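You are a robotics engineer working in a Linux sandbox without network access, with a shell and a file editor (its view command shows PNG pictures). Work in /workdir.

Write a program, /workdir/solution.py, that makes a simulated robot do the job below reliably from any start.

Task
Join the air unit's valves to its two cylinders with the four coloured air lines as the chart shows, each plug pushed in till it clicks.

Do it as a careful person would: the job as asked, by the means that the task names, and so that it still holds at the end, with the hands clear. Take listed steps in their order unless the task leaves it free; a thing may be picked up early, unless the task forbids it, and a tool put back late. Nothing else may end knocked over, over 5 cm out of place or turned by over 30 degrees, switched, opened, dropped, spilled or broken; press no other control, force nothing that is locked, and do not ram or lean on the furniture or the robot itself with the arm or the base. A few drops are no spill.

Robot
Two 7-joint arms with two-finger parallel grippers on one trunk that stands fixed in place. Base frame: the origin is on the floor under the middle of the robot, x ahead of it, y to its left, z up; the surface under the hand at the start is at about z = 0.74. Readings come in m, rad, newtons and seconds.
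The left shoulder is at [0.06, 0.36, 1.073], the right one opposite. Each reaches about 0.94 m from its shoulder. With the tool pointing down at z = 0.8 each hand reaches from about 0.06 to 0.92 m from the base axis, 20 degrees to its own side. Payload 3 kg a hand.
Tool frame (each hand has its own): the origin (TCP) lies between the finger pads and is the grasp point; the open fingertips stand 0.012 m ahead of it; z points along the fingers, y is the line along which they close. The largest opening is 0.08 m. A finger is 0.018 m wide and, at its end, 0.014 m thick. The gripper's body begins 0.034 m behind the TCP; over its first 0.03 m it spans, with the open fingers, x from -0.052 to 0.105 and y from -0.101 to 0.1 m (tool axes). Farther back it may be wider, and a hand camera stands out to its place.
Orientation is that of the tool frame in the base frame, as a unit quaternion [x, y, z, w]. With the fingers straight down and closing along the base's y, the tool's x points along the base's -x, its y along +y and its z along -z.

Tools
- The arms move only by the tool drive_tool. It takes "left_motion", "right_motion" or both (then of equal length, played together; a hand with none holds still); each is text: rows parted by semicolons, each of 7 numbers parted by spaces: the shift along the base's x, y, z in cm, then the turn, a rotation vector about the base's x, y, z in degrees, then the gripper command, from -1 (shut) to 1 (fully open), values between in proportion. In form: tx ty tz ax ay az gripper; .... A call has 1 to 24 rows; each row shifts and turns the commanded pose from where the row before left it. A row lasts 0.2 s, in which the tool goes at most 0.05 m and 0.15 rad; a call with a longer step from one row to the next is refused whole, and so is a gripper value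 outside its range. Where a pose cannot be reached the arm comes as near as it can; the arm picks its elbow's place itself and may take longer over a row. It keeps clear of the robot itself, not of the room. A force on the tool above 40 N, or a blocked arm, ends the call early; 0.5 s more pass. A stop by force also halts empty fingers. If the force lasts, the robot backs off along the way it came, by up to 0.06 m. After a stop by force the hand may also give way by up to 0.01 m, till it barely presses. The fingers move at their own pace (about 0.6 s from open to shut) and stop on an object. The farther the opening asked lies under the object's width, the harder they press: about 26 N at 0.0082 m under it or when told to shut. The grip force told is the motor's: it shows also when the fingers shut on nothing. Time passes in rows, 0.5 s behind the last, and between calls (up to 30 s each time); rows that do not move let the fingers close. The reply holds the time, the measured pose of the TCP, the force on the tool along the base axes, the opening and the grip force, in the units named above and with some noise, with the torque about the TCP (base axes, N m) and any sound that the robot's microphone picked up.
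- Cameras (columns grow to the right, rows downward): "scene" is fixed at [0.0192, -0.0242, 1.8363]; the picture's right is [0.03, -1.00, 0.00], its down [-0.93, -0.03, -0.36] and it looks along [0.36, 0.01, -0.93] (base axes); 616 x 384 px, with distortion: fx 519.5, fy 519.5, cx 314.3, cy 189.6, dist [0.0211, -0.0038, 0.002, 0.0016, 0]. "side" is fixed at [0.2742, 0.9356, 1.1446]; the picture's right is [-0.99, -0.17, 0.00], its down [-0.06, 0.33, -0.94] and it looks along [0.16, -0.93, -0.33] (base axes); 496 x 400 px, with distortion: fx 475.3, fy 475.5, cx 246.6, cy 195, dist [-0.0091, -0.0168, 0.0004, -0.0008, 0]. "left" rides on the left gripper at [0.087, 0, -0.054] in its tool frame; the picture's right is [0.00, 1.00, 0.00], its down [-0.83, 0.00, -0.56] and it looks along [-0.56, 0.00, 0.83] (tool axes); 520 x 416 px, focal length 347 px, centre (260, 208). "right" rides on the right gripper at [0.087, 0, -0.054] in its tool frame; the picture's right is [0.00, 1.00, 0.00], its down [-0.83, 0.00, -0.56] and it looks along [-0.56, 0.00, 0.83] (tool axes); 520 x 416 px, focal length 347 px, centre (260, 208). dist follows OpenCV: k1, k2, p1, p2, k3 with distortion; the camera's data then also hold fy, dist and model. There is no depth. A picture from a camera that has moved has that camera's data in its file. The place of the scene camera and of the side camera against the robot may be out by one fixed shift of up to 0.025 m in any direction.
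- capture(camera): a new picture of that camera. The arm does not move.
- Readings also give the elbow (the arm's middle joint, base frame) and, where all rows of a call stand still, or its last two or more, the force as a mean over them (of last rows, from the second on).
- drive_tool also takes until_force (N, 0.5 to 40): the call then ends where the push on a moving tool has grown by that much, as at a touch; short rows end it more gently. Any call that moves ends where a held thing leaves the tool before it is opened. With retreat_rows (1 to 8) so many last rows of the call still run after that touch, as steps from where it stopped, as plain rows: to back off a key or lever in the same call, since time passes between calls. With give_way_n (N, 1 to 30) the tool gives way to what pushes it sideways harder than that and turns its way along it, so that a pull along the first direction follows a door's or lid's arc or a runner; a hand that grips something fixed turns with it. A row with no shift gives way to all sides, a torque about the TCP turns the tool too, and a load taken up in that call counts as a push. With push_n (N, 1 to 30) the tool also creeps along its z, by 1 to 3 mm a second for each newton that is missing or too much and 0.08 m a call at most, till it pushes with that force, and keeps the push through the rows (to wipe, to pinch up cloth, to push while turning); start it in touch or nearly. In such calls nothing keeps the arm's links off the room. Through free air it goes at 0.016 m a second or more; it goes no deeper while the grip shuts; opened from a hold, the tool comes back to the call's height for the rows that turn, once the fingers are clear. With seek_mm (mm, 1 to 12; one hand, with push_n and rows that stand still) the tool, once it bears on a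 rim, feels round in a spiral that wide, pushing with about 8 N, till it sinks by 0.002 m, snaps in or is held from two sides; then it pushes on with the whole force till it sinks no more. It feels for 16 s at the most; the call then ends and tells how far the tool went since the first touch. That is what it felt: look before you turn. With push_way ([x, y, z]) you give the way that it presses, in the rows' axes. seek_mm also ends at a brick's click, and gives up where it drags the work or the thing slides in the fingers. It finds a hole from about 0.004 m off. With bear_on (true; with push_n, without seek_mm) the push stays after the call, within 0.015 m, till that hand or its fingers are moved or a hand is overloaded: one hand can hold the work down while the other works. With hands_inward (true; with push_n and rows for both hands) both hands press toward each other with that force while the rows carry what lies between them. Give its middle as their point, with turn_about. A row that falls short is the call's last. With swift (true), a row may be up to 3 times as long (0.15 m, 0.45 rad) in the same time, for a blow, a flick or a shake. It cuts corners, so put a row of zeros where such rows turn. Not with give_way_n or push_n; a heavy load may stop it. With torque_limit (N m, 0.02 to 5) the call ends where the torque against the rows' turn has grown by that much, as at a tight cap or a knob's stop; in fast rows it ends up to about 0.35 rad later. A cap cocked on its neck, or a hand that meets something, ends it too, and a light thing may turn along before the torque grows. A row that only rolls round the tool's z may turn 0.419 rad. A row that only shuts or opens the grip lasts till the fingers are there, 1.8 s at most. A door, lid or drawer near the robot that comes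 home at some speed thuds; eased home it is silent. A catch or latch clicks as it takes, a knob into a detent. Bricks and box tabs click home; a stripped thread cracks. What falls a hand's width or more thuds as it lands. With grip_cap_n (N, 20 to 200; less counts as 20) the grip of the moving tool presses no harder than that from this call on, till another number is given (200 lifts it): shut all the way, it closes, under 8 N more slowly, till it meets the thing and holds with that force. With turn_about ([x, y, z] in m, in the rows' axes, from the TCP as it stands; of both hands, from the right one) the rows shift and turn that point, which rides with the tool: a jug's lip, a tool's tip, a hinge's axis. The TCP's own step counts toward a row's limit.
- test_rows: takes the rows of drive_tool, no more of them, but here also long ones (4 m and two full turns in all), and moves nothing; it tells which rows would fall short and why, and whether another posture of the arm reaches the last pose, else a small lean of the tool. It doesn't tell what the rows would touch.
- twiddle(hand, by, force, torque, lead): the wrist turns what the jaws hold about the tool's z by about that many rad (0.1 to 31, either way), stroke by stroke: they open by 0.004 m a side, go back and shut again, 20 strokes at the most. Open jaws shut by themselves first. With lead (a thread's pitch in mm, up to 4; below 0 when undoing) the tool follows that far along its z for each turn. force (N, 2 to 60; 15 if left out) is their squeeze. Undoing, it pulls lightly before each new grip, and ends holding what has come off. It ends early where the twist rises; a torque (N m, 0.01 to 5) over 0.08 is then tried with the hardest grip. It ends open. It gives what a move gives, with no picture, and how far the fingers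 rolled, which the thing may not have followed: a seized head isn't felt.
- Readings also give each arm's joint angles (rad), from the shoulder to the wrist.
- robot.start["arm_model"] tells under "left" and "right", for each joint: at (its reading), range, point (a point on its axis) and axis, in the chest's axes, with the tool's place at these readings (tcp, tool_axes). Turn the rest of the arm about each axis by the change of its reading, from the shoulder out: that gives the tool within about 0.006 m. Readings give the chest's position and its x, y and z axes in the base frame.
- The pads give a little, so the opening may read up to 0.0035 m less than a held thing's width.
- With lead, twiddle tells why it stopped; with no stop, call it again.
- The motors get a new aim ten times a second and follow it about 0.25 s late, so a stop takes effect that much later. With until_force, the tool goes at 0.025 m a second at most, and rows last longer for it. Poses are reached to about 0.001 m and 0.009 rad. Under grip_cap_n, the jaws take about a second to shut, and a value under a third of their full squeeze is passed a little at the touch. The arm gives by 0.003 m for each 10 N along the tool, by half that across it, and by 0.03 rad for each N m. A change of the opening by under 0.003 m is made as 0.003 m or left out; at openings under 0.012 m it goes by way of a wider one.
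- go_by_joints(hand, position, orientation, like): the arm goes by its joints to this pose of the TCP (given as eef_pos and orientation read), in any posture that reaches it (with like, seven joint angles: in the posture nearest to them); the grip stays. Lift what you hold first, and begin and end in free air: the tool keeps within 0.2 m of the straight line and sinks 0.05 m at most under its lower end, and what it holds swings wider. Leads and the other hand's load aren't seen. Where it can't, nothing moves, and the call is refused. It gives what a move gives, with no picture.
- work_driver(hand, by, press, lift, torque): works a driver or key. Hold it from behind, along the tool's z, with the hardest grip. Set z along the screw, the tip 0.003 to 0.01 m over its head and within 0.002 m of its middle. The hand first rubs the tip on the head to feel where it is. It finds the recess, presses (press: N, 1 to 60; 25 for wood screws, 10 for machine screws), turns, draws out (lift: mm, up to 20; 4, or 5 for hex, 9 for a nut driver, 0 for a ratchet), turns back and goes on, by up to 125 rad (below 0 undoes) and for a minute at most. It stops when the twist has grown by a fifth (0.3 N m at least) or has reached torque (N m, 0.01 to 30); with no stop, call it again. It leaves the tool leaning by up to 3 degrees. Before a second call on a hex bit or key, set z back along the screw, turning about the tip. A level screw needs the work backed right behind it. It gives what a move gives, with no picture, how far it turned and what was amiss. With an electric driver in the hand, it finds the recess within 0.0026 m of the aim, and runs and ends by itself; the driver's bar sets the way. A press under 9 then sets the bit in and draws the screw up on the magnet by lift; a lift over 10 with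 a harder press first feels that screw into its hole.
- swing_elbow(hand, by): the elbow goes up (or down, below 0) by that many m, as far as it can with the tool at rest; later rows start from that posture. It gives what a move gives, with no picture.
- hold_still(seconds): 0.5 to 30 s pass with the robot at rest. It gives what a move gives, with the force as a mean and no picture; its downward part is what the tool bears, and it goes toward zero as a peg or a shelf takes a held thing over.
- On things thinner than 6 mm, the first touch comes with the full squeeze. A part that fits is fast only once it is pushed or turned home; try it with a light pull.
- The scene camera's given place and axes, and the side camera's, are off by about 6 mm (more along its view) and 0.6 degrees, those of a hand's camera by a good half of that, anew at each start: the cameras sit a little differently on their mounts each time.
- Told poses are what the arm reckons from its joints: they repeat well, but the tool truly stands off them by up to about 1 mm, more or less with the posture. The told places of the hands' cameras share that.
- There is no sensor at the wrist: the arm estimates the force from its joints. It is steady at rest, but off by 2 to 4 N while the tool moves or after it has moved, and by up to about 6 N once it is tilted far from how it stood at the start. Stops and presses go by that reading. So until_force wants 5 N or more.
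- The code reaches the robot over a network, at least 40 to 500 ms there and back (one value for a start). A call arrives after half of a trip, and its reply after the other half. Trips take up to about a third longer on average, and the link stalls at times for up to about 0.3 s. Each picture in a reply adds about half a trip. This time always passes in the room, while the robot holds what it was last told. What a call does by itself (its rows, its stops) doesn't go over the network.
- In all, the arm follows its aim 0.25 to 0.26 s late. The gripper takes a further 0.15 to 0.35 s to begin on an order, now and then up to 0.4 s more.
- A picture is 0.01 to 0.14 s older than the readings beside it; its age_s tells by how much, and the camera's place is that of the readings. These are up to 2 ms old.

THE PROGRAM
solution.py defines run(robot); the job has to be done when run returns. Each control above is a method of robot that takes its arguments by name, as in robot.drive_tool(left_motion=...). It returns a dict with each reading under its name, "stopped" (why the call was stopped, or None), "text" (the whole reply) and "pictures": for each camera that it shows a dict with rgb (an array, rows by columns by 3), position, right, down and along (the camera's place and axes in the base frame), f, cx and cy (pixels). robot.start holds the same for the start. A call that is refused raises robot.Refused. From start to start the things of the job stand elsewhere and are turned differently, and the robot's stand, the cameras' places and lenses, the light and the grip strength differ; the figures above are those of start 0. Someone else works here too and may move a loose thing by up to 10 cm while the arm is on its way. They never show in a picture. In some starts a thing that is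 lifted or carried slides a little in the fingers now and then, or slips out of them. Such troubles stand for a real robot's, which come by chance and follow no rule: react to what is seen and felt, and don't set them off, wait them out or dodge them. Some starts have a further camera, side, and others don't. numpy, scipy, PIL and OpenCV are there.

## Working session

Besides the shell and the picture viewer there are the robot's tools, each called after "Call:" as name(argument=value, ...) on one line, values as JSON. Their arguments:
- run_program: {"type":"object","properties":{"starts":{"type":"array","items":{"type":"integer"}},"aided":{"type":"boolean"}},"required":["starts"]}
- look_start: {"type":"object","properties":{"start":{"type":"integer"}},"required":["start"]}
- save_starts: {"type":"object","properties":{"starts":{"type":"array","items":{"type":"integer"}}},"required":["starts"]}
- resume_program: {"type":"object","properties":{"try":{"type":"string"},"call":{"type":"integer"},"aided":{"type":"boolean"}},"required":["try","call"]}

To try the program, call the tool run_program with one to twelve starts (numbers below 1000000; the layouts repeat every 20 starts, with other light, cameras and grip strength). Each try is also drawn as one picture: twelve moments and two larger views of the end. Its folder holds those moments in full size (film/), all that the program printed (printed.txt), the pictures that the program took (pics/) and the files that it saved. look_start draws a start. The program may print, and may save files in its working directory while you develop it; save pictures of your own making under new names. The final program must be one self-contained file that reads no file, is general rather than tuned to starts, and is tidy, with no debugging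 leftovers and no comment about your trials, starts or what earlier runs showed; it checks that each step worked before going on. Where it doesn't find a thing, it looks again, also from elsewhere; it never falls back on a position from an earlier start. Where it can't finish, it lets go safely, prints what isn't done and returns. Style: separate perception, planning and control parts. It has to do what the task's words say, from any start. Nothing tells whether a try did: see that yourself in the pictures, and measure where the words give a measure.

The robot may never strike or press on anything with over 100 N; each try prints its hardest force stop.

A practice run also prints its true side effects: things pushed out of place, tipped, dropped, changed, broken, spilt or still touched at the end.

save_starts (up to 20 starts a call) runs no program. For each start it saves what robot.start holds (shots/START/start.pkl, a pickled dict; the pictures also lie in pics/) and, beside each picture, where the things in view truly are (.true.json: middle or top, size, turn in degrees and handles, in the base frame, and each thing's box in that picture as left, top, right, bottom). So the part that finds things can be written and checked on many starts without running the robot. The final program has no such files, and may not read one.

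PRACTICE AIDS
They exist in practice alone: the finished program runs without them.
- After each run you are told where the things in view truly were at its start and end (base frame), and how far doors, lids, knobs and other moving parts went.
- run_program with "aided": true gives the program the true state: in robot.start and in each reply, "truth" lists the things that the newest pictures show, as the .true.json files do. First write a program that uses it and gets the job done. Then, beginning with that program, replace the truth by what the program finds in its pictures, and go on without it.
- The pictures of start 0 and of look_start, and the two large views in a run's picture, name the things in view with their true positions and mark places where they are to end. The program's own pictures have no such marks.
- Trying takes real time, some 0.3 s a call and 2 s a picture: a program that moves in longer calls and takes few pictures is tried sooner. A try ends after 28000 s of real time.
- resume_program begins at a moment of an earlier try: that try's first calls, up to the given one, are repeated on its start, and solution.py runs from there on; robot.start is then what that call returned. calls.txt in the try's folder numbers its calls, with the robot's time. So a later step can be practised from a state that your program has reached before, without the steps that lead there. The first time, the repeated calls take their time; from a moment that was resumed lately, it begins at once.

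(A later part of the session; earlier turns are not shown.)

```bash
cd /workdir; cat src/0_head.py src/2_plan.py
```

```text
"""Joins the air unit's valves to its cylinders with the four coloured air lines, as the chart shows.

Perception finds the unit, the chart, the plugs and the tubes in the pictures of the hand cameras.
Planning picks the next plug, the hand, the grasp and the route. Control moves the arms and listens for clicks.
The job ties these together: it looks anew before each plug, and checks each grasp and each joint.

Lengths are in metres and angles in radians, in the base frame unless a name says otherwise.
"""
from collections import Counter
from dataclasses import dataclass, replace
from itertools import product

import cv2
import numpy as np
from scipy.ndimage import map_coordinates, maximum_filter
from scipy.optimize import least_squares, minimize
from scipy.spatial.transform import Rotation

HANDS = ("left", "right")
SIDES = {"left": 1, "right": -1}
UP = np.array([0.0, 0.0, 1.0])
NOMINAL_TABLE = 0.74
HUES = {"red": 2.0, "yellow": 46.0, "green": 138.0, "blue": 213.0}

# The unit's ports from left to right, and their places along its front.
PORT_NAMES = ("CLAMP IN", "CLAMP OUT", "1A", "1B", "2A", "2B", "LIFT OUT", "LIFT IN")
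PORT_OFFSETS = np.array([0.196, 0.128, 0.057, 0.019, -0.019, -0.057, -0.128, -0.196])
PORT_HEIGHT = 0.042
VALVE_PORTS = (2, 3, 4, 5)
TABLE_DEPTH = 0.235             # from the ports to the table's front edge

# The chart draws the same row of ports as coloured dots. Its sheet leans back; the outline is
# given from the point on the table under the middle of that row.
CHART_DOTS = 0.87 * PORT_OFFSETS
CHART_DOT_HEIGHT = 0.166
CHART_SHEET = np.array([[-0.09, -0.212, 0.0], [-0.09, 0.212, 0.0], [0.064, 0.212, 0.27], [0.064, -0.212, 0.27]])

# A plug's parts as (place along its axis, radius), counted from the middle of its coloured body.
PLUG_RADIUS, PLUG_TAIL, PLUG_SHOULDER = 0.007, -0.017, 0.017
PLUG_SLEEVE = ((PLUG_TAIL, 0.0025), (-0.011, 0.0033))
PLUG_BODY = ((-0.011, 0.006), (-0.009, PLUG_RADIUS), (0.011, PLUG_RADIUS))
PLUG_NUT = ((0.011, 0.0073), (PLUG_SHOULDER, 0.0073))
PLUG_AS_BALLS = ((-0.007, 0.007), (0.0, 0.007), (0.007, 0.007), (0.013, 0.0075), (0.022, 0.003), (0.028, 0.003))
TUBE_RADIUS = 0.002
TUBE_LENGTH = 0.29
TRACE_STEP = 0.007


def direction(heading, pitch=0.0):
    return np.array([np.cos(heading) * np.cos(pitch), np.sin(heading) * np.cos(pitch), np.sin(pitch)])


def wrapped(angle):
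    return (angle + np.pi) % (2 * np.pi) - np.pi


def grid(*axes):
    return np.stack(np.meshgrid(*axes, indexing="ij"), axis=-1).reshape(-1, len(axes))


@dataclass(frozen=True)
class Pose:
    """A frame: its origin, and its axes as the columns of a matrix."""
    position: np.ndarray
    axes: np.ndarray

    def to_base(self, points):
        return self.position + np.asarray(points) @ self.axes.T

    def to_local(self, points):
        return (np.asarray(points) - self.position) @ self.axes

    def shifted(self, shift):
        return Pose(self.position + shift, self.axes)

    @property
    def heading(self):
        """The way the frame faces, taken from its y axis, which points to its left."""
        return np.arctan2(-self.axes[0, 1], self.axes[1, 1])

    @property
    def lean(self):
        """Of a tool: how far its fingers are tipped forward."""
        return np.arcsin(self.axes[:, 2] @ direction(self.heading))


def upright_pose(position, heading):
    return Pose(np.asarray(position, float), Rotation.from_euler("z", heading).as_matrix())


def tool_pose(position, heading, lean=0.0):
    """Fingers down with the camera behind them; lean tips the fingers forward."""
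    turn = Rotation.from_euler("ZY", [heading, -lean]).as_matrix()
    return Pose(np.asarray(position, float), turn @ np.diag([-1.0, 1.0, -1.0]))


@dataclass(frozen=True)
class Unit:
    """The air unit. Its frame lies on the table under the middle of the port faces, x into the ports."""
    frame: Pose

    @property
    def table(self):
        return self.frame.position[2]

    @property
    def heading(self):
        return self.frame.heading

    def port(self, index):
        return self.frame.to_base([0.0, PORT_OFFSETS[index], PORT_HEIGHT])


@dataclass(frozen=True)
class Chart:
    """Where the chart stands, and for each colour the (valve port, cylinder port) that it asks for."""
    frame: Pose
    lines: dict


@dataclass(frozen=True)
class Plug:
    """A plug: the middle of its coloured body, and the way its stem points."""
    colour: str
    centre: np.ndarray
    heading: float
    pitch: float = 0.0

    @property
    def axis(self):
        return direction(self.heading, self.pitch)


@dataclass(frozen=True)
class LooseEnd:
    """A plug on the table, the view that shows it, and the tube as far as it could be followed.

    curl tells to which side of the plug the line bends, from 1 (left) to -1 (right).
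    cover is the share of the space over the plug that other lines cross.
    """
    plug: Plug
    view: "View"
    tube: np.ndarray
    curl: float
    cover: float


@dataclass(frozen=True)
class TubeSpot:
    """A place where a tube lies on the table. It runs on at that heading, for the length rest, to a loose plug."""
    colour: str
    point: np.ndarray
    heading: float
    rest: float
    view: "View"



# ======================================================================================
# Planning
# ======================================================================================

SHOULDER = np.array([0.06, 0.36, 1.073])
WRIST = np.array([0.0, 0.0, -0.207])    # in tool axes
WRIST_OFFSET = 0.088                    # from there toward the shoulder, to where the forearm ends

LEAN = np.radians(6)                    # lifts the gripper's front over the valves' buttons
STEEP_LEAN = np.radians(17)             # for a plug that lies close under the ports
BACK_LEAN = np.radians(-16)             # for a plug that lies close to the shoulder
HOVER = 0.09
NUDGE = 0.06                            # how far a plug is shifted to make room for the fingers
HANG_HEIGHT = 0.37                      # a line held at this height hangs free of the table
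LIFT_OFF = (0.295, 0.345)               # between these heights its other plug leaves the table

# The unit's left half as blocks on the table: (x from, x to, y from, y to, top).
UNIT_BLOCKS = ((-0.022, 0.088, 0.0, 0.25, 0.004), (0.009, 0.057, 0.115, 0.21, 0.055), (0.022, 0.042, 0.21, 0.24, 0.04),
               (0.009, 0.085, 0.0, 0.078, 0.056), (0.022, 0.05, 0.0, 0.076, 0.087))
CHART_BLOCKS = ((-0.11, 0.16, -0.22, 0.22, 0.07), (-0.06, 0.16, -0.22, 0.22, 0.14),
                (-0.02, 0.16, -0.22, 0.22, 0.21), (0.02, 0.16, -0.22, 0.22, 0.28))


# ---- Room to move ---------------------------------------------------------------------

def wrist_heading(hand, pose):
    """The tool's heading, counted the way round that the wrist can turn, and what is left of its range."""
    x, y, _ = pose.position - SHOULDER * [1, SIDES[hand], 1]
    middle = np.arctan2(y, x) - SIDES[hand] * np.radians(45)
    turn = wrapped(pose.heading - middle)
    return middle + turn, np.radians(155) - abs(turn)


def strain(hand, *poses):
    """How badly these poses suit the arm: more as it is stretched, folded or twisted, infinite out of reach."""
    x, y, z = (np.array([pose.to_base(WRIST) for pose in poses]) - SHOULDER * [1, SIDES[hand], 1]).T
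    outward = np.hypot(x, y) - WRIST_OFFSET
    longest, shortest = np.hypot(outward, z).max(), np.hypot(outward, np.maximum(z, 0)).min()
    turn_left = min(wrist_heading(hand, pose)[1] for pose in poses)
    if longest > 0.705 or shortest < 0.185 or turn_left < 0:
        return np.inf
    return 2 * longest + 50 * max(0.0, 0.215 - shortest) + 6 * max(0.0, 0.3 - turn_left)


def poses_between(hand, start, end, spacing):
    """Evenly spaced poses from start to end."""
    swing = (wrist_heading(hand, end)[0] - wrist_heading(hand, start)[0]) * UP
    tilt = (Rotation.from_rotvec(-swing) * Rotation.from_matrix(end.axes @ start.axes.T)).as_rotvec()
    shift = end.position - start.position
    count = int(np.ceil(max(np.linalg.norm(shift) / spacing, np.linalg.norm(swing + tilt) / 0.125, 1)))
    return [Pose(start.position + share * shift,
                 (Rotation.from_rotvec(share * swing) * Rotation.from_rotvec(share * tilt)).as_matrix() @ start.axes)
            for share in np.linspace(0, 1, count + 1)]


def order_of_travel(starts, targets):
    """The groups of hands that move at a time. Where their ways come close, the one that draws back goes first."""
    outward = {hand: SIDES[hand] * np.array([starts[hand].position[1], targets[hand].position[1]]) for hand in targets}
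    if sum(way.min() for way in outward.values()) > 0.27:
        return [list(targets)]
    return [[hand] for hand in sorted(targets, key=lambda hand: outward[hand][0] - outward[hand][1])]


def hand_underside(opening):
    """Points on the fingers, the gripper's body, its camera and the wrist, in tool axes."""
    def sheet(x_from, x_to, half_width, z):
        return grid(np.linspace(x_from, x_to, int((x_to - x_from) / 0.008) + 2),
                    np.linspace(-half_width, half_width, int(half_width / 0.004) + 2), [z])

    finger = np.vstack([grid([-0.009, 0, 0.009], [0, 0.007, 0.014], [0.012]), grid([-0.011, 0.011], [0.018], [-0.005]),
                        grid([-0.012, 0.012], [0.025], [-0.02])]) + [0, opening / 2, 0]
    wrist = [[0.09 * np.cos(a), 0.09 * np.sin(a), z] for a in np.arange(0, 6.2, 0.3) for z in (-0.1, -0.2)]
    return np.vstack([finger, finger * [1, -1, 1], sheet(-0.032, 0.032, 0.102, -0.034),
                      sheet(-0.052, -0.036, 0.04, -0.04), sheet(0.065, 0.105, 0.025, -0.036), wrist])


class Room:
    """What the hands must keep off: the unit, the plugs in its ports and the chart."""

    def __init__(self, unit, chart, filled_ports):
        self.unit, self.chart, self.filled_ports = unit, chart, filled_ports
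        blocks = [*UNIT_BLOCKS, *[(x0, x1, -y1, -y0, top) for x0, x1, y0, y1, top in UNIT_BLOCKS]]
        blocks += [(0.0, 0.009, y - 0.009, y + 0.009, 0.051) for y in PORT_OFFSETS]
        blocks += [(-0.036, 0.0, y - 0.0075, y + 0.0075, 0.0495) for y in PORT_OFFSETS[sorted(filled_ports)]]
        self.solids = [(unit.frame, np.array(blocks))] + ([(chart.frame, np.array(CHART_BLOCKS))] if chart else [])

    def distance(self, points):
        """From the nearest of these points to the nearest block; below 0 inside one."""
        nearest = np.inf
        for frame, blocks in self.solids:
            x, y, z = frame.to_local(points).T[..., None]
            gaps = np.stack([np.maximum(blocks[:, 0] - x, x - blocks[:, 1]),
                             np.maximum(blocks[:, 2] - y, y - blocks[:, 3]), z - blocks[:, 4]])
            nearest = min(nearest, (np.linalg.norm(np.maximum(gaps, 0), axis=0) + np.minimum(gaps.max(0), 0)).min())
        return nearest

    def clearance(self, pose, opening):
        return self.distance(pose.to_base(hand_underside(opening)))

    def spot(self, x, y, z, heading=0.0, lean=LEAN):
        """A pose of the tool, given in the unit's frame."""
        return tool_pose(self.unit.frame.to_base([x, y, z]), self.unit.heading + heading, lean)

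    def parking(self, hand):
        """Where a hand waits, out of the other one's way."""
        return self.spot(-0.12, 0.52 * SIDES[hand], HANG_HEIGHT, lean=0.0)

    def raised(self, pose, height):
        return pose.shifted(max(0.0, self.unit.table + height - pose.position[2]) * UP)

    def route(self, hand, start, end):
        """Up, across and down, no higher than it has to be."""
        for height in (0.075, 0.12, 0.2, HANG_HEIGHT):
            across = [self.raised(start, height), self.raised(end, height)]
            if all(self.clearance(pose, 0.04) > 0.012 for pose in poses_between(hand, *across, 0.02)):
                break
        return [*across, end]

    def seated_port(self, colour):
        """The port that holds one plug of that line, or None."""
        return next((port for port in self.chart.lines[colour] if port in self.filled_ports), None)


# ---- Grasps ---------------------------------------------------------------------------

@dataclass(frozen=True)
class Grasp:
    """A pose of the tool at a lying plug. grip is the TCP in the plug's frame."""
    pose: Pose
    lean: float
    grip: np.ndarray
    opening: float
    cost: float


def swept_by_fingers(pose, opening):
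    """Points of the table that the fingers come down on and sweep as they shut."""
    points = grid(np.linspace(-0.01, 0.01, 9), np.linspace(0.006, opening / 2 + 0.015, 10), [0.012])
    return pose.to_base(np.vstack([points, points * [1, -1, 1]]))


def finger_room(pose, opening, neighbours):
    """How far the fingers keep from these plugs as they come down to that pose and shut."""
    tips = upright_pose(pose.to_base([0.0, 0.0, 0.006]), pose.heading)
    along, radii = np.transpose(PLUG_AS_BALLS)
    balls = np.reshape([plug.centre + np.outer(along, plug.axis) for plug in neighbours], (-1, len(along), 3))
    beyond = np.abs(tips.to_local(balls)[..., :2]) - [0.009, opening / 2 + 0.016]
    return (np.linalg.norm(np.maximum(beyond, 0), axis=2) - radii).min(initial=np.inf)


def neighbours_of(plug, ends):
    """The other loose plugs. ends holds each colour's loose ends."""
    return [end.plug for own in ends.values() for end in own if np.linalg.norm(end.plug.centre - plug.centre) > 0.008]


def plan_grasp(hand, plug, view, room, neighbours, backward=False):
    """The best way to take a lying plug, or None.

    The fingers may come down askew, as the plug turns into line when they shut.
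    """
    grasps = []
    for skew, lean in grid(np.radians([0, -12, 12, -24, 24, -36, 36]), [LEAN, STEEP_LEAN, BACK_LEAN]):
        fingertips = 0.012 * np.cos(lean) + 0.009 * abs(np.sin(lean))
        grip = np.array([0.012 * skew ** 2 - 0.002, 0.0, fingertips + 0.0022 - PLUG_RADIUS])
        pose = tool_pose(plug_frame(plug).to_base(grip), plug.heading + skew + backward * np.pi, lean)
        if strain(hand, pose) == np.inf:
            continue
        for play in (0.012, 0.007):
            opening = play + 2 * (PLUG_RADIUS / np.cos(skew) + 0.009 * abs(np.tan(skew)))
            clearance = min(room.clearance(pose, opening), finger_room(pose, opening, neighbours))
            if clearance > 0.001:
                cost = (abs(skew) + 4 * abs(lean - LEAN) + 5 * (lean < 0) + 30 * (0.012 - play)
                        + 200 * max(0.0, 0.007 - clearance) + 30 * litter(view, swept_by_fingers(pose, opening), plug))
                grasps.append(Grasp(pose, lean, grip, opening, cost))
    return min(grasps, key=lambda grasp: grasp.cost, default=None)


def held_plug(tool, grasp, colour):
    """Where the plug is if the tool still holds it as it was grasped."""
    return Plug(colour, upright_pose(tool.position, tool.heading).to_base(-grasp.grip), tool.heading)


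def seating_pose(room, port, tool, grasp, plug):
    """The tool's pose with the held plug home in that port; None if the plug has slid or tipped too far."""
    grip = plug_frame(plug).to_local(tool.position)
    pose = tool_pose(plug_frame(plug_in_port(room.unit, port, plug.colour)).to_base(grip), room.unit.heading,
                     grasp.lean - np.clip(plug.pitch, -np.radians(12), grasp.lean - np.radians(3)))
    firm = np.linalg.norm(grip - grasp.grip) < 0.0052 and -np.radians(14) < plug.pitch < np.radians(7)
    return pose if firm and room.clearance(pose, 2 * PLUG_RADIUS) > 0.001 else None


# ---- Carrying a line ------------------------------------------------------------------

def lifting_route(room, grasp):
    """Lifts a line where it lies, clear of the unit, till it hangs, and takes it to the front of the unit."""
    x, y, _ = room.unit.frame.to_local(grasp.position)
    if x > -0.07 and abs(y) > 0.25:
        x, y = min(x, 0.06), np.sign(y) * max(abs(y), 0.31)
    else:
        x = np.clip(x, -0.1, -0.07)
    return [grasp.shifted(0.05 * UP), *(room.spot(x, y, height) for height in (*LIFT_OFF, HANG_HEIGHT)),
            room.spot(min(x, -0.07), y, HANG_HEIGHT)]


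def landing_route(room, first, second, beyond):
    """Lowers a hanging line to its first port from that far beyond the second, where its other plug comes to lie.

    The hand moves on as it sinks, so the tube stays taut while that plug tips over.
    """
    y, span = PORT_OFFSETS[first], PORT_OFFSETS[second] - PORT_OFFSETS[first]
    slope = ((-0.075, 0.0, HANG_HEIGHT), (-0.075, 0.0, LIFT_OFF[1]), (-0.08, 0.04, 0.32), (-0.1, 0.11, 0.275),
             (-0.13, 0.15, 0.19), (-0.14, np.inf, 0.095))
    return [room.spot(x, y + np.sign(span) * max(abs(span) + beyond - gone, 0.0), z, lean=LEAN if z > 0.25 else -LEAN)
            for x, gone, z in slope]


def landing_zone(room, first, second):
    """Points of the table that the line will cover as it comes down."""
    near, far = PORT_OFFSETS[first], PORT_OFFSETS[second]
    far += np.sign(far - near) * 0.07
    return room.unit.frame.to_base(grid(np.linspace(-0.18, -0.08, 6), np.linspace(near, far, 12), [0.0]))


def dragging_route(room, hand, start, end):
    """A low arc to just over the end; a long way from behind the ports goes out and round the unit."""
    x, y, _ = room.unit.frame.to_local(start.position)
    if x > 0 and np.linalg.norm(end.position - start.position) > 1.5 * NUDGE:
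        y, heading = np.sign(y) * max(abs(y), 0.35), start.heading - room.unit.heading
        beside, before = (room.spot(along, y, 0.05, heading, 0.0) for along in (min(x, 0.15), -0.06))
        way = [*room.route(hand, start, beside)[:-1], before]
    else:
        between = poses_between(hand, start, end, 0.02)
        way = [between[len(between) // 2].shifted(0.04 * UP)]
    return [*way, end.shifted(0.03 * UP), end.shifted(0.006 * UP)]


def shedding_routes(room, hand, pose):
    """Ways to shed a tube that clings to a finger: to where it is slack, a turn there, and out and up again."""
    y = np.clip(room.unit.frame.to_local(pose.position)[1], -0.1, 0.1)
    routes = [[room.spot(x, y, z, turn, 0.0) for x, z in ((-0.06, 0.11), (-0.1, 0.14), (-0.1, HANG_HEIGHT))]
              for turn in SIDES[hand] * np.radians([-90, 65, -135, 40, -180, 0])]
    return [route for route in routes if strain(hand, *route) < np.inf]


def free_spot(room, hand, views, colour, point, heading=0.0):
    """A bare place of the table before the unit and near that point, where a plug of that line can be laid."""
    y, port = np.clip(room.unit.frame.to_local(point)[1], -0.2, 0.2), room.seated_port(colour)
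    if port is not None:
        y = np.clip(y, PORT_OFFSETS[port] - 0.13, PORT_OFFSETS[port] + 0.13)
    patch = grid(np.linspace(-0.04, 0.04, 21), np.linspace(-0.04, 0.04, 21), [0.0])
    others = [other for other in HUES if other != colour]

    def cost(spot):
        pose = room.spot(*spot, heading)
        return (40 * max(litter(view, pose.position + patch, colours=others) for view in views)
                + 6 * abs(spot[1] - y) + 10 * abs(spot[0] + 0.13) + min(strain(hand, pose), 10))

    return min(grid([-0.1, -0.13, -0.16], y + np.arange(-0.09, 0.091, 0.03), [0.0]), key=cost)


# ---- What to do next ------------------------------------------------------------------

@dataclass(frozen=True)
class Carry:
    """Take this end with this hand to this port, or with no port to a free spot.

    A line whose other end is loose too is lifted till it hangs, and is then lowered along the landing.
    """
    end: LooseEnd
    hand: str
    backward: bool
    grasp: Grasp
    port: object
    landing: list
    cost: float

    @property
    def key(self):
        return self.end.plug.colour, self.hand, self.backward, self.port


@dataclass(frozen=True)
class Drag:
    """Pinch a tube at the first pose and draw it to the second, which brings its plug to where it can be taken."""
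    OPENING = 0.02
    spot: TubeSpot
    hand: str
    start: Pose
    end: Pose
    cost: float

    @property
    def key(self):
        return self.spot.colour, self.hand, round(self.spot.rest / 0.03)


def plan_carries(colour, ends, room):
    """All ways to take a plug of that line."""
    others = [end for other in ends if other != colour for end in ends[other]]
    buried = any(lies_under(own.view, colour, own.tube, other.plug.colour, other.tube)
                 for own in ends[colour] for other in others)
    ports, carries = room.chart.lines[colour], []
    for end, hand, backward in product(ends[colour], HANDS, (False, True)):
        grasp = plan_grasp(hand, end.plug, end.view, room, neighbours_of(end.plug, ends), backward)
        if grasp is None:
            continue
        cost = grasp.cost + 2.5 * buried + 70 * end.cover
        carries.append(Carry(end, hand, backward, grasp, None, [], cost + 9 + strain(hand, grasp.pose)))
        for port, other_port in (ports, ports[::-1]):
            if backward or grasp.lean < 0 or port in room.filled_ports:
                continue
            poses = [grasp.pose, *(room.spot(x, PORT_OFFSETS[port], PORT_HEIGHT) for x in (-0.055, -0.02))]
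            if other_port in room.filled_ports:
                carries.append(Carry(end, hand, backward, grasp, port, [], cost + strain(hand, *poses)))
                continue
            poses += lifting_route(room, grasp.pose)
            first_cost = cost + 4 + landing_cost(end, others, room, port, other_port)
            for beyond in (0.055, 0.03, 0.0):
                landing = landing_route(room, port, other_port, beyond)
                carries.append(Carry(end, hand, backward, grasp, port, landing,
                                     first_cost - 18 * beyond + strain(hand, *poses, *landing)))
    return [carry for carry in carries if carry.cost < np.inf]


def landing_cost(end, others, room, first, second):
    """Counts against a line curling the wrong way, other lines in the way, and a long line laid before a short one.

    A line that itself lies before the unit is better taken early.
    """
    wrong_curl = (1 - end.curl * np.sign(PORT_OFFSETS[second] - PORT_OFFSETS[first])) / 2
    zone = landing_zone(room, first, second)[:, None, :2]
    in_the_way = any(np.linalg.norm(zone - other.tube[:, :2], axis=2).min() < 0.025 for other in others)
    covers = any(port not in room.filled_ports for port in range(min(first, second) + 1, max(first, second)))
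    x, y, _ = room.unit.frame.to_local(end.plug.centre)
    before_unit = x < 0 and abs(y) < 0.24
    return 4 * wrong_curl + 3 * in_the_way + 2.5 * covers + 0.6 * (first not in VALVE_PORTS) - 1.2 * before_unit


def pinch_pose(room, spot, heading):
    return tool_pose([*spot.point[:2], max(room.unit.table + 0.013, spot.point[2] + 0.004)], heading)


def plan_pinches(spot, hand, goal, turn, cost, room, views, plugs):
    """All ways for that hand to pinch the tube at that spot, draw it to the goal and turn it by that much."""
    drags, cost = [], cost + 15 * spot.rest + 40 * cover(views, spot.point, spot.colour)
    for skew, half_turn in grid(np.radians([0, -30, 30]), [0, np.pi]):
        start = pinch_pose(room, spot, spot.heading + skew + half_turn)
        end = tool_pose([*goal[:2], room.unit.table + 0.016], start.heading + turn)
        clearance = min(room.clearance(start, Drag.OPENING), room.clearance(end.shifted(0.006 * UP), Drag.OPENING),
                        finger_room(start, Drag.OPENING, plugs))
        if clearance > 0.002 and abs(wrist_heading(hand, end)[0] - wrist_heading(hand, start)[0] - turn) < 1:
            clutter = litter(spot.view, swept_by_fingers(start, Drag.OPENING))
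            drags.append(Drag(spot, hand, start, end, cost + abs(skew) + 60 * clutter + strain(hand, start, end)))
    return [drag for drag in drags if drag.cost < np.inf]


def plan_drags(spots, ends, room, views):
    """All ways to draw a line by one of these spots of its tube, till its loose plug lies in the open."""
    drags, unit, plugs = [], room.unit, [end.plug for own in ends.values() for end in own]
    for spot, hand in product(spots, HANDS):
        seated = room.seated_port(spot.colour)
        if seated is None:
            side, toward = np.sign(unit.frame.to_local(spot.point)[1]), spot.point
        else:
            side = np.sign(PORT_OFFSETS[list(room.chart.lines[spot.colour])].mean() - PORT_OFFSETS[seated])
            toward = unit.port(seated) + side * TUBE_LENGTH * unit.frame.axes[:, 1]
        heading = unit.heading + side * np.interp(spot.rest, [0.05, 0.13], np.radians([50, 90]))
        goal = (unit.frame.to_base(free_spot(room, hand, views, spot.colour, toward))
                - min(spot.rest, 0.09) * direction(heading))
        turn = wrapped(heading - spot.heading)
        if (np.linalg.norm(goal - spot.point) > 0.03 or abs(turn) > 0.5) and within_tube_reach(room, spot, goal):
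            drags += plan_pinches(spot, hand, goal, turn, 9 * (seated is None), room, views, plugs)
    return drags


def plan_nudges(end, ends, room, views):
    """All ways to shift a plug aside or back by its tube, to where the fingers have room for it."""
    plug, neighbours, drags = end.plug, neighbours_of(end.plug, ends), []
    spots = [spot for spot in spots_along(end.view, plug.colour, end.tube, room.unit, True) if spot.rest < 0.085]
    for angle in np.radians([90, -90, 135, -135, 180]):
        shift = NUDGE * direction(plug.heading + angle)
        shifted = replace(plug, centre=plug.centre + shift)
        in_the_way = any(np.linalg.norm(plug.centre + shift / 2 - other.centre) < NUDGE / 2 for other in neighbours)
        grasps = [grasp for hand in HANDS if (grasp := plan_grasp(hand, shifted, end.view, room, neighbours))]
        if grasps and not in_the_way and room.unit.frame.to_local(shifted.centre)[0] > 0.035 - TABLE_DEPTH:
            cost = (1 + 6 * (room.seated_port(plug.colour) is None) + min(grasp.cost for grasp in grasps)
                    + 70 * cover(views, shifted.centre, plug.colour))
            drags += [drag for spot, hand in product(spots, HANDS) if within_tube_reach(room, spot, spot.point + shift)
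                      for drag in plan_pinches(spot, hand, spot.point + shift, 0.0, cost, room, views, neighbours)]
    return drags


def within_tube_reach(room, spot, goal):
    """Whether that spot of a tube can go to the goal without pulling on the line's seated plug."""
    seated = room.seated_port(spot.colour)
    if seated is None:
        return True
    tail = plug_frame(plug_in_port(room.unit, seated, spot.colour)).to_base([PLUG_TAIL, 0, 0])
    return np.linalg.norm(goal - tail) < TUBE_LENGTH - spot.rest
```

```bash
cd /workdir; cat src/3_act.py src/4_job.py src/9_dbg.py
```

```text
# ======================================================================================
# Control
# ======================================================================================

class Setback(Exception):
    """A step did not work; the message says what was seen or felt."""


class Entangled(Exception):
    """A hand can't be moved away without pulling on a tube."""


def steps_along(hand, poses, spacing):
    """The (shift, turn) of each row that takes the hand through these poses."""
    path = poses[:1]
    for pose in poses[1:]:
        repeated = np.allclose(pose.position, path[-1].position) and np.allclose(pose.axes, path[-1].axes)
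        if pose is poses[-1] or not repeated:
            path += poses_between(hand, path[-1], pose, spacing)[1:]
    return [np.r_[end.position - start.position, Rotation.from_matrix(end.axes @ start.axes.T).as_rotvec()]
            for start, end in zip(path, path[1:])]


class Arms:
    """Both arms with their grippers, cameras and the microphone."""
    ROW_SECONDS = 0.2
    ROWS_PER_CALL = 24
    ROWS_PER_SWING = 6
    FULL_OPENING = 0.08
    GIVE_PER_NEWTON = 0.00036

    def __init__(self, robot):
        self.robot = robot
        self.reading = robot.start
        self.asked_opening = {hand: self.FULL_OPENING for hand in HANDS}
        self.mount_error = {hand: np.zeros(4) for hand in HANDS}
        self.aim_ahead = {}
        self.clicks = self.pops = 0

    def pose(self, hand):
        return Pose(np.array(self.reading[f"{hand}_eef_pos"]),
                    Rotation.from_quat(self.reading[f"{hand}_orientation"]).as_matrix())

    def opening(self, hand):
        return self.reading[f"{hand}_opening"]

    def snapshot(self, hand):
        """A new picture with the readings that belong to it."""
        return self.robot.capture(camera=hand)["pictures"][hand], self.pose(hand), self.opening(hand)

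    def look(self, hand):
        return View(*self.snapshot(hand), self.mount_error[hand])

    def command(self, control, **arguments):
        """Calls one of the robot's controls, and keeps its readings and what was heard."""
        try:
            self.reading = control(**arguments)
        except self.robot.Refused as refusal:
            raise Setback(f"a move was refused: {refusal}") from refusal
        heard = " ".join(line for line in self.reading["text"].splitlines() if line.startswith("heard"))
        self.clicks += "snap" in heard or "click" in heard
        self.pops += "pop" in heard

    def drive(self, steps, **options):
        """Plays each hand's steps, all hands together. Returns why that ended early, or None."""
        count = max(map(len, steps.values()))
        for first in range(0, count, self.ROWS_PER_CALL):
            motions = {}
            for hand, own in steps.items():
                rows = (own + [np.zeros(6)] * count)[first:min(first + self.ROWS_PER_CALL, count)]
                grip = 2 * self.asked_opening[hand] / self.FULL_OPENING - 1
                motions[f"{hand}_motion"] = "; ".join(
                    " ".join(f"{value:.4f}" for value in (*row[:3] * 100, *np.degrees(row[3:]), grip)) for row in rows)
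            self.command(self.robot.drive_tool, **motions, **options)
            if self.reading["stopped"]:
                return self.reading["stopped"]
        return None

    def follow(self, routes, speed=0.22, settle=0, steady=False, **options):
        """Takes each hand through its poses. Returns why that ended early, or None.

        With steady, each change of speed is spread over one swing of a hanging line, which keeps it calm.
        """
        steps = {}
        for hand, route in routes.items():
            own = steps_along(hand, [self.pose(hand), *route], speed * self.ROW_SECONDS)
            if steady:
                spread = np.ones(self.ROWS_PER_SWING) / self.ROWS_PER_SWING
                own = list(np.apply_along_axis(np.convolve, 0, np.array(own), spread))
            own[0] = own[0] - self.aim_ahead.pop(hand, 0.0)
            steps[hand] = own + [np.zeros(6)] * settle
        return self.drive(steps, **options)

    def go(self, routes, **options):
        """Like follow, for hands that have to arrive."""
        stopped = self.follow(routes, **options)
        for hand, route in routes.items():
            miss = np.linalg.norm(self.pose(hand).position - route[-1].position)
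            if stopped or miss > 0.008:
                raise Setback(f"the {hand} hand ended {miss:.3f} m short ({stopped or 'no stop was told'})")

    def set_opening(self, hand, opening):
        self.asked_opening[hand] = opening
        self.drive({hand: [np.zeros(6)] * 3})

    def push(self, hand, way, force, seek=False):
        """Presses straight that way; with seek, it first feels round for a hole.

        A plain push leaves the arm's aim ahead of the tool by as much as the arm gave. The next move takes that back.
        """
        options = {"seek_mm": 5} if seek else {}
        stopped = self.drive({hand: [np.zeros(6)] * 8}, push_n=force, push_way=way.tolist(), **options)
        self.aim_ahead[hand] = 0.0 if seek or stopped else np.r_[self.GIVE_PER_NEWTON * force * way, 0, 0, 0]

    def raise_elbow(self, hand):
        """Brings back an elbow that has swung aside, where it would come to meet the trunk."""
        if abs(self.reading[f"{hand}_joint angles"][4]) > 0.4:
            self.command(self.robot.swing_elbow, hand=hand, by=0.2)

    def unwind(self, hand, pose):
        """Goes to that pose by the joints, in the posture nearest to the one at the start."""
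        self.command(self.robot.go_by_joints, hand=hand, position=pose.position.tolist(),
                     orientation=Rotation.from_matrix(pose.axes).as_quat().tolist(),
                     like=list(self.robot.start[f"{hand}_joint angles"]))


# ======================================================================================
# The job
# ======================================================================================

class Job:
    MOST_ROUNDS = 40
    # Where the left hand looks from, the right one opposite: (x, y, height over the table, lean in degrees).
    # The unit is sought from places in the base frame; the others are given in the unit's frame.
    UNIT_LOOKOUTS = ((0.33, 0.30, 0.36, 0), (0.40, 0.18, 0.36, 0), (0.28, 0.18, 0.40, -5), (0.48, 0.25, 0.38, 0))
    LINE_LOOKOUTS = ((-0.14, 0.28, 0.39, -4), (-0.14, 0.46, 0.36, -14), (-0.08, 0.17, 0.33, -16),
                     (0.02, 0.42, 0.36, -6))
    CHART_LOOKOUTS = ((-0.05, 0.0, 0.41, 22), (0.0, 0.06, 0.40, 16), (-0.1, -0.06, 0.38, 26), (-0.1, 0.05, 0.43, 20))
    PORT_LOOKOUT = (-0.01, 0.15, 0.19, 0)

    def __init__(self, robot):
        self.arms = Arms(robot)
        self.unit = self.chart = None
        self.views = []
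        self.held = {}
        self.filled_ports, self.ajar_ports = set(), set()
        self.tries = Counter()

    @property
    def room(self):
        return Room(self.unit, self.chart, self.filled_ports)

    def open_lines(self):
        return {colour: ports for colour, ports in self.chart.lines.items() if not self.filled_ports >= set(ports)}

    def colour_at(self, port):
        return next(colour for colour, ports in self.chart.lines.items() if port in ports)

    def do(self):
        self.find_unit()
        self.measure_unit()
        self.read_chart()
        for _ in range(self.MOST_ROUNDS):
            try:
                if not self.take_a_step():
                    break
            except Setback as setback:
                print(f"Setback: {setback}")
                self.recover()
        self.park()

    def take_a_step(self):
        """Does the next thing. Tells whether there may be more to do."""
        pressable = [port for port in sorted(self.ajar_ports) if self.tries["press", port] < 2]
        if pressable:
            self.press_again(pressable[0])
        elif self.open_lines():
            move = self.choose_move()
            if move is None:
                self.tries["search"] += 1
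                return self.tries["search"] < 2
            self.tries.update([move.key, move.key[:2]])
            (self.carry if isinstance(move, Carry) else self.drag)(move)
        else:
            self.inspect(self.look_with_both(*self.PORT_LOOKOUT))
            return bool(self.open_lines()) or any(self.tries["press", port] < 2 for port in self.ajar_ports)
        return True

    def choose_move(self):
        """The best move, or None. Tubes are dragged where plugs can't be taken."""
        ends, room, moves = self.find_lines(), self.room, []
        for colour in ends:
            carries = plan_carries(colour, ends, room)
            moves += carries
            failures = sum(self.tries[key] for key in {carry.key for carry in carries})
            if failures >= 2 or all(carry.end.cover > 0.04 for carry in carries):
                spots = find_tube_spots(self.views, colour, self.unit, self.chart, self.filled_ports, ends[colour])
                drags = plan_drags(spots, ends, room, self.views)
                drags += [drag for end in ends[colour] for drag in plan_nudges(end, ends, room, self.views)]
                moves += [replace(drag, cost=drag.cost + 0.8 * self.tries[colour, "drag"]) for drag in drags]
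        log('moves', [(*m.key, round(float(m.cost), 1)) for m in sorted(moves, key=self.cost_now)[:4]])
        return min(moves, key=self.cost_now, default=None)

    def cost_now(self, move):
        """Each try makes that move dearer, and also the other moves of that hand with that line."""
        return move.cost + 0.6 * self.tries[move.key] ** 2 + 0.4 * self.tries[move.key[:2]]

    def unfinished(self):
        """What is not done, in words."""
        if self.chart is None:
            return ["no line is joined"]
        return [f"the {self.colour_at(port)} plug is not {'fully ' * (port in self.ajar_ports)}in {name}"
                for port, name in enumerate(PORT_NAMES) if port not in self.filled_ports or port in self.ajar_ports]

    # ---- Getting about ----------------------------------------------------------------

    def travel(self, targets, **options):
        """Takes each hand to its target: together, or one after the other where their ways come close."""
        starts = {hand: self.arms.pose(hand) for hand in targets}
        for hands in order_of_travel(starts, targets):
            self.arms.go({hand: self.room.route(hand, starts[hand], targets[hand]) for hand in hands}, **options)

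    def travel_alone(self, hand, target):
        """Takes this hand there while the other one goes out of its way."""
        other = HANDS[hand == "left"]
        self.travel({hand: target, other: self.room.parking(other)}, settle=1)

    def look_with_both(self, x, y, height, lean):
        lookouts = {hand: self.room.spot(x, y * SIDES[hand], height, lean=np.radians(lean)) for hand in HANDS}
        self.travel(lookouts, settle=1)
        return [self.arms.look(hand) for hand in HANDS]

    def park(self):
        """Takes both hands clear of the work; an arm that can't get there along a line goes by its joints."""
        for hand in sorted(HANDS, key=lambda hand: -SIDES[hand] * self.arms.pose(hand).position[1]):
            try:
                self.travel({hand: self.room.parking(hand)})
            except Setback:
                self.arms.follow({hand: [self.room.raised(self.arms.pose(hand), HANG_HEIGHT)]})
                self.arms.unwind(hand, self.room.parking(hand))

    def recover(self):
        """Frees the hands and looks at what is in the ports."""
        try:
            self.let_go()
            self.park()
            self.inspect(self.look_with_both(*self.PORT_LOOKOUT))
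        except Setback as setback:
            print(f"Setback: {setback}")

    # ---- Looking ----------------------------------------------------------------------

    def find_unit(self):
        arms = self.arms
        snapshots = {hand: [arms.snapshot(hand)] for hand in HANDS}
        for x, y, height, lean in self.UNIT_LOOKOUTS:
            arms.go({hand: [tool_pose([x, y * SIDES[hand], NOMINAL_TABLE + height], 0.0, np.radians(lean))]
                     for hand in HANDS}, settle=1)
            errors = {}
            for hand in HANDS:
                snapshots[hand].append(arms.snapshot(hand))
                errors[hand] = find_mount_error([View(*snapshot, np.zeros(4)) for snapshot in snapshots[hand]])
            arms.mount_error.update({hand: error for hand, error in errors.items() if error is not None})
            self.unit = find_unit([View(*snapshots[hand][-1], arms.mount_error[hand]) for hand in HANDS]) or self.unit
            if self.unit and all(error is not None for error in errors.values()):
                return
        if self.unit is None:
            raise Setback("the air unit was not found")

    def measure_unit(self):
        for x, y, height in ((-0.05, 0.15, 0.15), (-0.03, 0.17, 0.12), (-0.07, 0.16, 0.18)):
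            views = self.look_with_both(x, y, height, 0)
            unit, ports = refine_unit(self.unit, views, 0.012)
            unit, ports = refine_unit(unit, views, 0.004)
            log('unit', self.unit.frame.position.round(4), '->', unit.frame.position.round(4), round(np.degrees(unit.heading), 2), ports)
            if len(ports) >= 4:
                self.unit = steadied_depth(unit, views)
                return
        raise Setback("the unit's ports were not seen clearly")

    def read_chart(self):
        for hand, (x, y, height, lean) in product(HANDS, self.CHART_LOOKOUTS):
            self.travel_alone(hand, self.room.spot(x, y * SIDES[hand], height, lean=np.radians(lean)))
            self.chart = read_chart(self.arms.look(hand), self.unit.table)
            if self.chart:
                log('chart', self.unit.frame.to_local(self.chart.frame.position).round(3), round(np.degrees(self.chart.frame.heading)), self.chart.lines)
                return
        raise Setback("the chart could not be read")

    def loose_ends(self, views):
        return {colour: find_loose_ends(views, colour, self.unit, self.chart, self.filled_ports)
                for colour in self.open_lines()}

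    def find_lines(self):
        """The loose ends of each unfinished line, from as many lookouts as it takes to see them all."""
        self.views = []
        for lookout in self.LINE_LOOKOUTS:
            self.views += self.look_with_both(*lookout)
            if lookout is self.LINE_LOOKOUTS[0]:
                for hand in HANDS:
                    self.arms.raise_elbow(hand)
            ends = self.loose_ends(self.views)
            log('ends', {c: [(*self.unit.frame.to_local(e.plug.centre)[:2].round(3).tolist(), round(np.degrees(e.plug.heading))) for e in E] for c, E in ends.items()})
            if all(len(ends[colour]) >= len(set(self.chart.lines[colour]) - self.filled_ports) for colour in ends):
                break
        return ends

    def inspect(self, views):
        """Notes the ports whose plugs these views show to be out again, or not quite home."""
        for port in sorted(self.filled_ports):
            gaps = [find_port_gap(view, self.unit, port, self.colour_at(port)) for view in views]
            gaps = [gap for gap in gaps if gap is not None]
            log('gap', port, np.round(np.array(gaps) * 1000, 1)) if any(v.shows([self.unit.port(port)])[0] for v in views) else 0
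            if gaps and min(gaps) > (0.0025 if self.arms.pops else 0.004):
                self.ajar_ports.add(port)
            elif gaps:
                self.ajar_ports.discard(port)
            elif any(find_port_hole(view, self.unit, port, 0.002) is not None for view in views):
                print(f"The plug has come out of {PORT_NAMES[port]}")
                self.filled_ports.remove(port)
                self.ajar_ports.discard(port)

    # ---- Handling one line ------------------------------------------------------------

    def carry(self, move):
        arms, hand, colour = self.arms, move.hand, move.end.plug.colour
        grasp = self.pick_up(move)
        if move.port is None or grasp.lean < 0:
            self.lay_down(hand, colour)
            return
        # A line that crosses over the plug may have got between the fingers; it must not be pulled on.
        guard = {"until_force": 10} if move.end.cover > 0.02 else {}
        if move.landing:
            clear, touching, hanging, *onward = lifting_route(self.room, grasp.pose)
            arms.go({hand: [clear, touching]}, speed=0.15, steady=True, **guard)
            # A plug that leaves the table slowly does not swing.
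            arms.go({hand: [hanging]}, speed=0.012)
            arms.go({hand: [*onward, move.landing[0]]}, speed=0.18, steady=True)
            arms.go({hand: move.landing[1:]}, speed=0.12, steady=True)
        self.plug_in(hand, grasp, move.port, **guard)

    def pick_up(self, move):
        """Finds the plug again from close above it and takes it. Returns the grasp."""
        arms, hand, plug = self.arms, move.hand, move.end.plug
        arms.asked_opening[hand] = 0.04
        above = move.grasp.pose.shifted(HOVER * UP)
        self.travel_alone(hand, tool_pose(above.position, above.heading, min(move.grasp.lean, LEAN)))
        view = arms.look(hand)
        ends = self.loose_ends([view])
        near = [end.plug for end in ends[plug.colour] if np.linalg.norm(end.plug.centre - plug.centre) < 0.015
                and abs(wrapped(end.plug.heading - plug.heading)) < 0.5]
        seen = min(near, key=lambda other: np.linalg.norm(other.centre - plug.centre), default=None)
        grasp = seen and plan_grasp(hand, seen, view, self.room, neighbours_of(seen, ends), move.backward)
        if grasp is None:
            log('not taken', len(near), {c: len(e) for c, e in ends.items()})
            raise Setback(f"from close by, the {plug.colour} plug is not where it can be taken")
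        log('grasp', plug.colour, 'moved', (1000 * (seen.centre - plug.centre)[:2]).round(1), 'skew', round(np.degrees(wrapped(grasp.pose.heading - seen.heading))), 'lean', round(np.degrees(grasp.lean)), 'open', round(grasp.opening, 3), 'cost', round(grasp.cost, 2), 'clear', round(self.room.clearance(grasp.pose, grasp.opening), 4), 'room', round(finger_room(grasp.pose, grasp.opening, neighbours_of(seen, ends)), 4), 'cover', round(move.end.cover, 3))
        self.take(hand, grasp.pose, grasp.opening, plug.colour)
        self.check_grip(hand)
        return grasp

    def take(self, hand, pose, opening, colour, leeway=0.003):
        """Comes down to that pose, slowly at the end, and shuts the fingers."""
        arms = self.arms
        arms.asked_opening[hand] = opening
        arms.go({hand: [pose.shifted(0.025 * UP)]}, speed=0.12, settle=2)
        if not arms.follow({hand: [pose.shifted(0.004 * UP)]}, speed=0.025, until_force=8):
            arms.follow({hand: [pose]}, speed=0.007, until_force=6)
        log('down', bool(arms.reading['stopped']), (1000 * (arms.pose(hand).position - pose.position)).round(1))
        if arms.pose(hand).position[2] > pose.position[2] + leeway:
            raise Setback(f"the hand met something on its way down to the {colour} line")
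        self.held[hand] = colour
        arms.set_opening(hand, 0.0)

    def check_grip(self, hand):
        if not 0.01 < self.arms.opening(hand) < 0.015:
            raise Setback(f"the fingers are {self.arms.opening(hand):.4f} m apart, which is not a plug's width")

    def plug_in(self, hand, grasp, port, **guard):
        """Looks how the plug sits between the fingers, lines it up with the port and pushes it home."""
        arms, forward, colour = self.arms, direction(self.unit.heading), self.colour_at(port)
        before_port = self.room.spot(-0.055, PORT_OFFSETS[port], 0.075, lean=grasp.lean)
        for _ in range(2):
            self.travel({hand: before_port}, speed=0.12, settle=1, **guard)
            self.check_grip(hand)
            plug = find_held_plug(arms.look(hand), held_plug(arms.pose(hand), grasp, colour))
            log('held', plug and ((1000 * (plug_frame(plug).to_local(arms.pose(hand).position) - grasp.grip)).round(1), round(float(np.degrees(plug.pitch)), 1)))
            seat = plug and seating_pose(self.room, port, arms.pose(hand), grasp, plug)
            if seat is None:
                raise Setback(f"the {colour} plug has slid between the fingers")
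            arms.go({hand: [seat.shifted(-0.032 * forward), seat.shifted(-0.025 * forward)]}, speed=0.06, settle=2)
            if self.press(hand, seat):
                self.leave_in_port(hand, port)
                return
            arms.go({hand: [arms.pose(hand).shifted(-0.025 * forward)]}, speed=0.03)
        raise Setback(f"the {colour} plug did not click into {PORT_NAMES[port]}")

    def press(self, hand, seat):
        """Brings the held plug to a touch and pushes it on; on the rim it feels for the hole. Tells if it clicked."""
        arms, forward, clicks = self.arms, direction(self.unit.heading), self.arms.clicks
        arms.follow({hand: [seat]}, speed=0.012, until_force=7)
        log('touch', (1000 * (arms.pose(hand).position - seat.position)).round(1), arms.clicks - clicks, bool(arms.reading['stopped']))
        for force, rim in ((22, 0.0125), (30, 0.009)):
            if arms.clicks == clicks:
                self.check_grip(hand)
                arms.push(hand, forward, force, seek=(seat.position - arms.pose(hand).position) @ forward > rim)
                log('pushed', force, (1000 * (arms.pose(hand).position - seat.position)).round(1), arms.clicks - clicks)
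        return arms.clicks > clicks

    def leave_in_port(self, hand, port):
        self.filled_ports.add(port)
        self.tries = Counter({key: count for key, count in self.tries.items() if key[0] != self.colour_at(port)})
        self.release(hand)
        self.travel({hand: self.room.spot(-0.01, PORT_OFFSETS[port], 0.15, lean=0.0)}, settle=2)
        self.inspect([self.arms.look(hand)])

    def press_again(self, port):
        """Takes hold of a plug that stands out of its port and pushes it home."""
        self.tries["press", port] += 1
        seat = self.room.spot(-PLUG_SHOULDER - 0.006, PORT_OFFSETS[port], PORT_HEIGHT + 0.005)
        hand = min(HANDS, key=lambda hand: strain(hand, seat))
        self.arms.asked_opening[hand] = 0.024
        self.travel_alone(hand, seat.shifted(0.05 * UP))
        self.take(hand, seat, 0.024, self.colour_at(port))
        self.check_grip(hand)
        self.arms.push(hand, direction(self.unit.heading), 30)
        self.leave_in_port(hand, port)

    def drag(self, move):
        arms, hand = self.arms, move.hand
        self.tries[move.spot.colour, "drag"] += 1
        arms.asked_opening[hand] = move.OPENING
        start = self.confirm_pinch(move)
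        self.travel({hand: start.shifted(0.06 * UP)})
        self.take(hand, start, move.OPENING, move.spot.colour, leeway=0.006)
        log('pinch', move.spot.colour, self.unit.frame.to_local(start.position).round(3), round(np.degrees(start.heading)), self.unit.frame.to_local(move.end.position).round(3), round(np.degrees(move.end.heading)), 'rest', round(move.spot.rest, 3), 'opening', arms.opening(hand))
        if not 0.0005 < arms.opening(hand) < 0.005:
            raise Setback(f"the fingers are {arms.opening(hand):.4f} m apart, which is not a tube's width")
        arms.follow({hand: dragging_route(self.room, hand, start, move.end)}, speed=0.025, until_force=7)
        self.release(hand)

    def confirm_pinch(self, move):
        """Finds the tube again in two looks from close above it. Returns the pose at which to pinch it."""
        hand, room, views = move.hand, self.room, []
        above = move.start.shifted(HOVER * UP)
        beside = max((above.shifted(shift * above.axes[:, 1]) for shift in (-0.06, 0.06)),
                     key=lambda pose: min(room.clearance(pose, move.OPENING), 0.03) - strain(hand, pose) / 10)
        for lookout in (beside, above):
            self.travel_alone(hand, lookout)
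            views.append(self.arms.look(hand))
        spot = refine_tube_spot(move.spot, views)
        log('spot', move.spot.colour, self.unit.frame.to_local(move.spot.point).round(3), spot and self.unit.frame.to_local(spot.point).round(3))
        start = spot and pinch_pose(room, spot, move.start.heading)
        if start is None or room.clearance(start, move.OPENING) < 0.001:
            raise Setback(f"from close by, the {move.spot.colour} tube is not where it can be pinched")
        return start

    def lay_down(self, hand, colour):
        arms, room = self.arms, self.room
        heading = arms.pose(hand).heading - self.unit.heading
        x, y, _ = free_spot(room, hand, self.views, colour, arms.pose(hand).position, heading)
        spot = room.spot(x, y, PLUG_RADIUS + 0.011, heading, np.clip(arms.pose(hand).lean, BACK_LEAN, LEAN))
        self.travel({hand: spot.shifted(0.02 * UP)}, speed=0.025, until_force=10)
        arms.follow({hand: [spot]}, speed=0.02, until_force=6)
        self.release(hand)

    def release(self, hand):
        """Opens the fingers and lifts them clear, feeling for a tube that clings to one."""
        arms = self.arms
        self.held.pop(hand, None)
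        arms.set_opening(hand, 0.024)
        arms.follow({hand: [self.room.raised(arms.pose(hand), 0.09)]}, until_force=8, speed=0.025)
        arms.set_opening(hand, arms.FULL_OPENING)
        if arms.follow({hand: [self.room.raised(arms.pose(hand), HANG_HEIGHT)]}, until_force=8, speed=0.025):
            self.shed(hand)

    def shed(self, hand):
        arms = self.arms
        for slack, *away in shedding_routes(self.room, hand, arms.pose(hand)):
            log('clinging', np.round(arms.reading[f'{hand}_contact_force'], 1), self.unit.frame.to_local(arms.pose(hand).position).round(3), round(np.degrees(arms.pose(hand).heading)))
            arms.follow({hand: [Pose(slack.position, arms.pose(hand).axes)]}, until_force=12, speed=0.025)
            arms.follow({hand: [slack]}, until_force=12, speed=0.025)
            log('turned', np.round(arms.reading[f'{hand}_contact_force'], 1), self.unit.frame.to_local(arms.pose(hand).position).round(3), round(np.degrees(arms.pose(hand).heading)), bool(arms.reading['stopped']))
            if not arms.follow({hand: away}, until_force=8, speed=0.025):
                return
        raise Entangled(f"a tube still clings to the {hand} hand")

    def let_go(self):
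        """Frees the hands: a plug that is off the table is laid down, unless it has clicked into a port."""
        arms = self.arms
        for hand, colour in list(self.held.items()):
            x, y, z = self.unit.frame.to_local(arms.pose(hand).position)
            port = int(np.argmin(np.abs(PORT_OFFSETS - y)))
            at_port = -0.04 < x < 0 and z < 0.06 and abs(PORT_OFFSETS[port] - y) < 0.01
            if arms.opening(hand) < 0.009 or z < 0.025 or (at_port and port in self.filled_ports):
                self.release(hand)
                continue
            if at_port:
                arms.follow({hand: [arms.pose(hand).shifted(-0.025 * direction(self.unit.heading))]}, speed=0.03)
            try:
                self.lay_down(hand, colour)
            except Setback:
                height = arms.pose(hand).position[2] - self.unit.table
                arms.follow({hand: [arms.pose(hand).shifted((0.02 - height) * UP)]}, speed=0.02, until_force=6)
                self.release(hand)


def run(robot):
    job = Job(robot)
    try:
        job.do()
    except (Setback, Entangled) as trouble:
        print(f"Stopped: {trouble}")
    unfinished = job.unfinished()
    print("Not done: " + "; ".join(unfinished) if unfinished else "All four lines are joined as the chart shows.")


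import pickle as _pk
_LOG, _CALLS, _R = [], [], []
def log(*a):
    _LOG.append(f"[{len(_CALLS)}] " + ' '.join(map(str, a)))
class _Spy:
    def __init__(s, r): s.r = r; s.start = r.start; s.Refused = r.Refused
    def __getattr__(s, n):
        def f(**k):
            o = getattr(s.r, n)(**k)
            _CALLS.append((n, k, {a: b for a, b in o.items() if a != 'pictures'}))
            for l in o['text'].splitlines():
                if l.startswith('heard'): log('   ', l)
            if o['stopped'] and 'as much as was asked' not in o['stopped'] and 'bears again' not in o['stopped']: log('    STOP', o['stopped'])
            return o
        return f
_run = run
_Job = Job.__init__
def _init(self, robot): _Job(self, robot); _R.append(self)
Job.__init__ = _init
_print = print
def print(*a): log('PRINT', *a); _print(*a)
def run(robot):
    try: _run(_Spy(robot))
    finally:
        j = _R[-1]
        open('log.txt', 'w').write('\n'.join(_LOG) + '\n')
        _pk.dump(dict(calls=_CALLS, mount=j.arms.mount_error, unit=j.unit and (j.unit.frame.position, j.unit.heading), chart=j.chart and (j.chart.frame.position, j.chart.frame.heading, j.chart.lines)), open('log.pkl', 'wb'))
```

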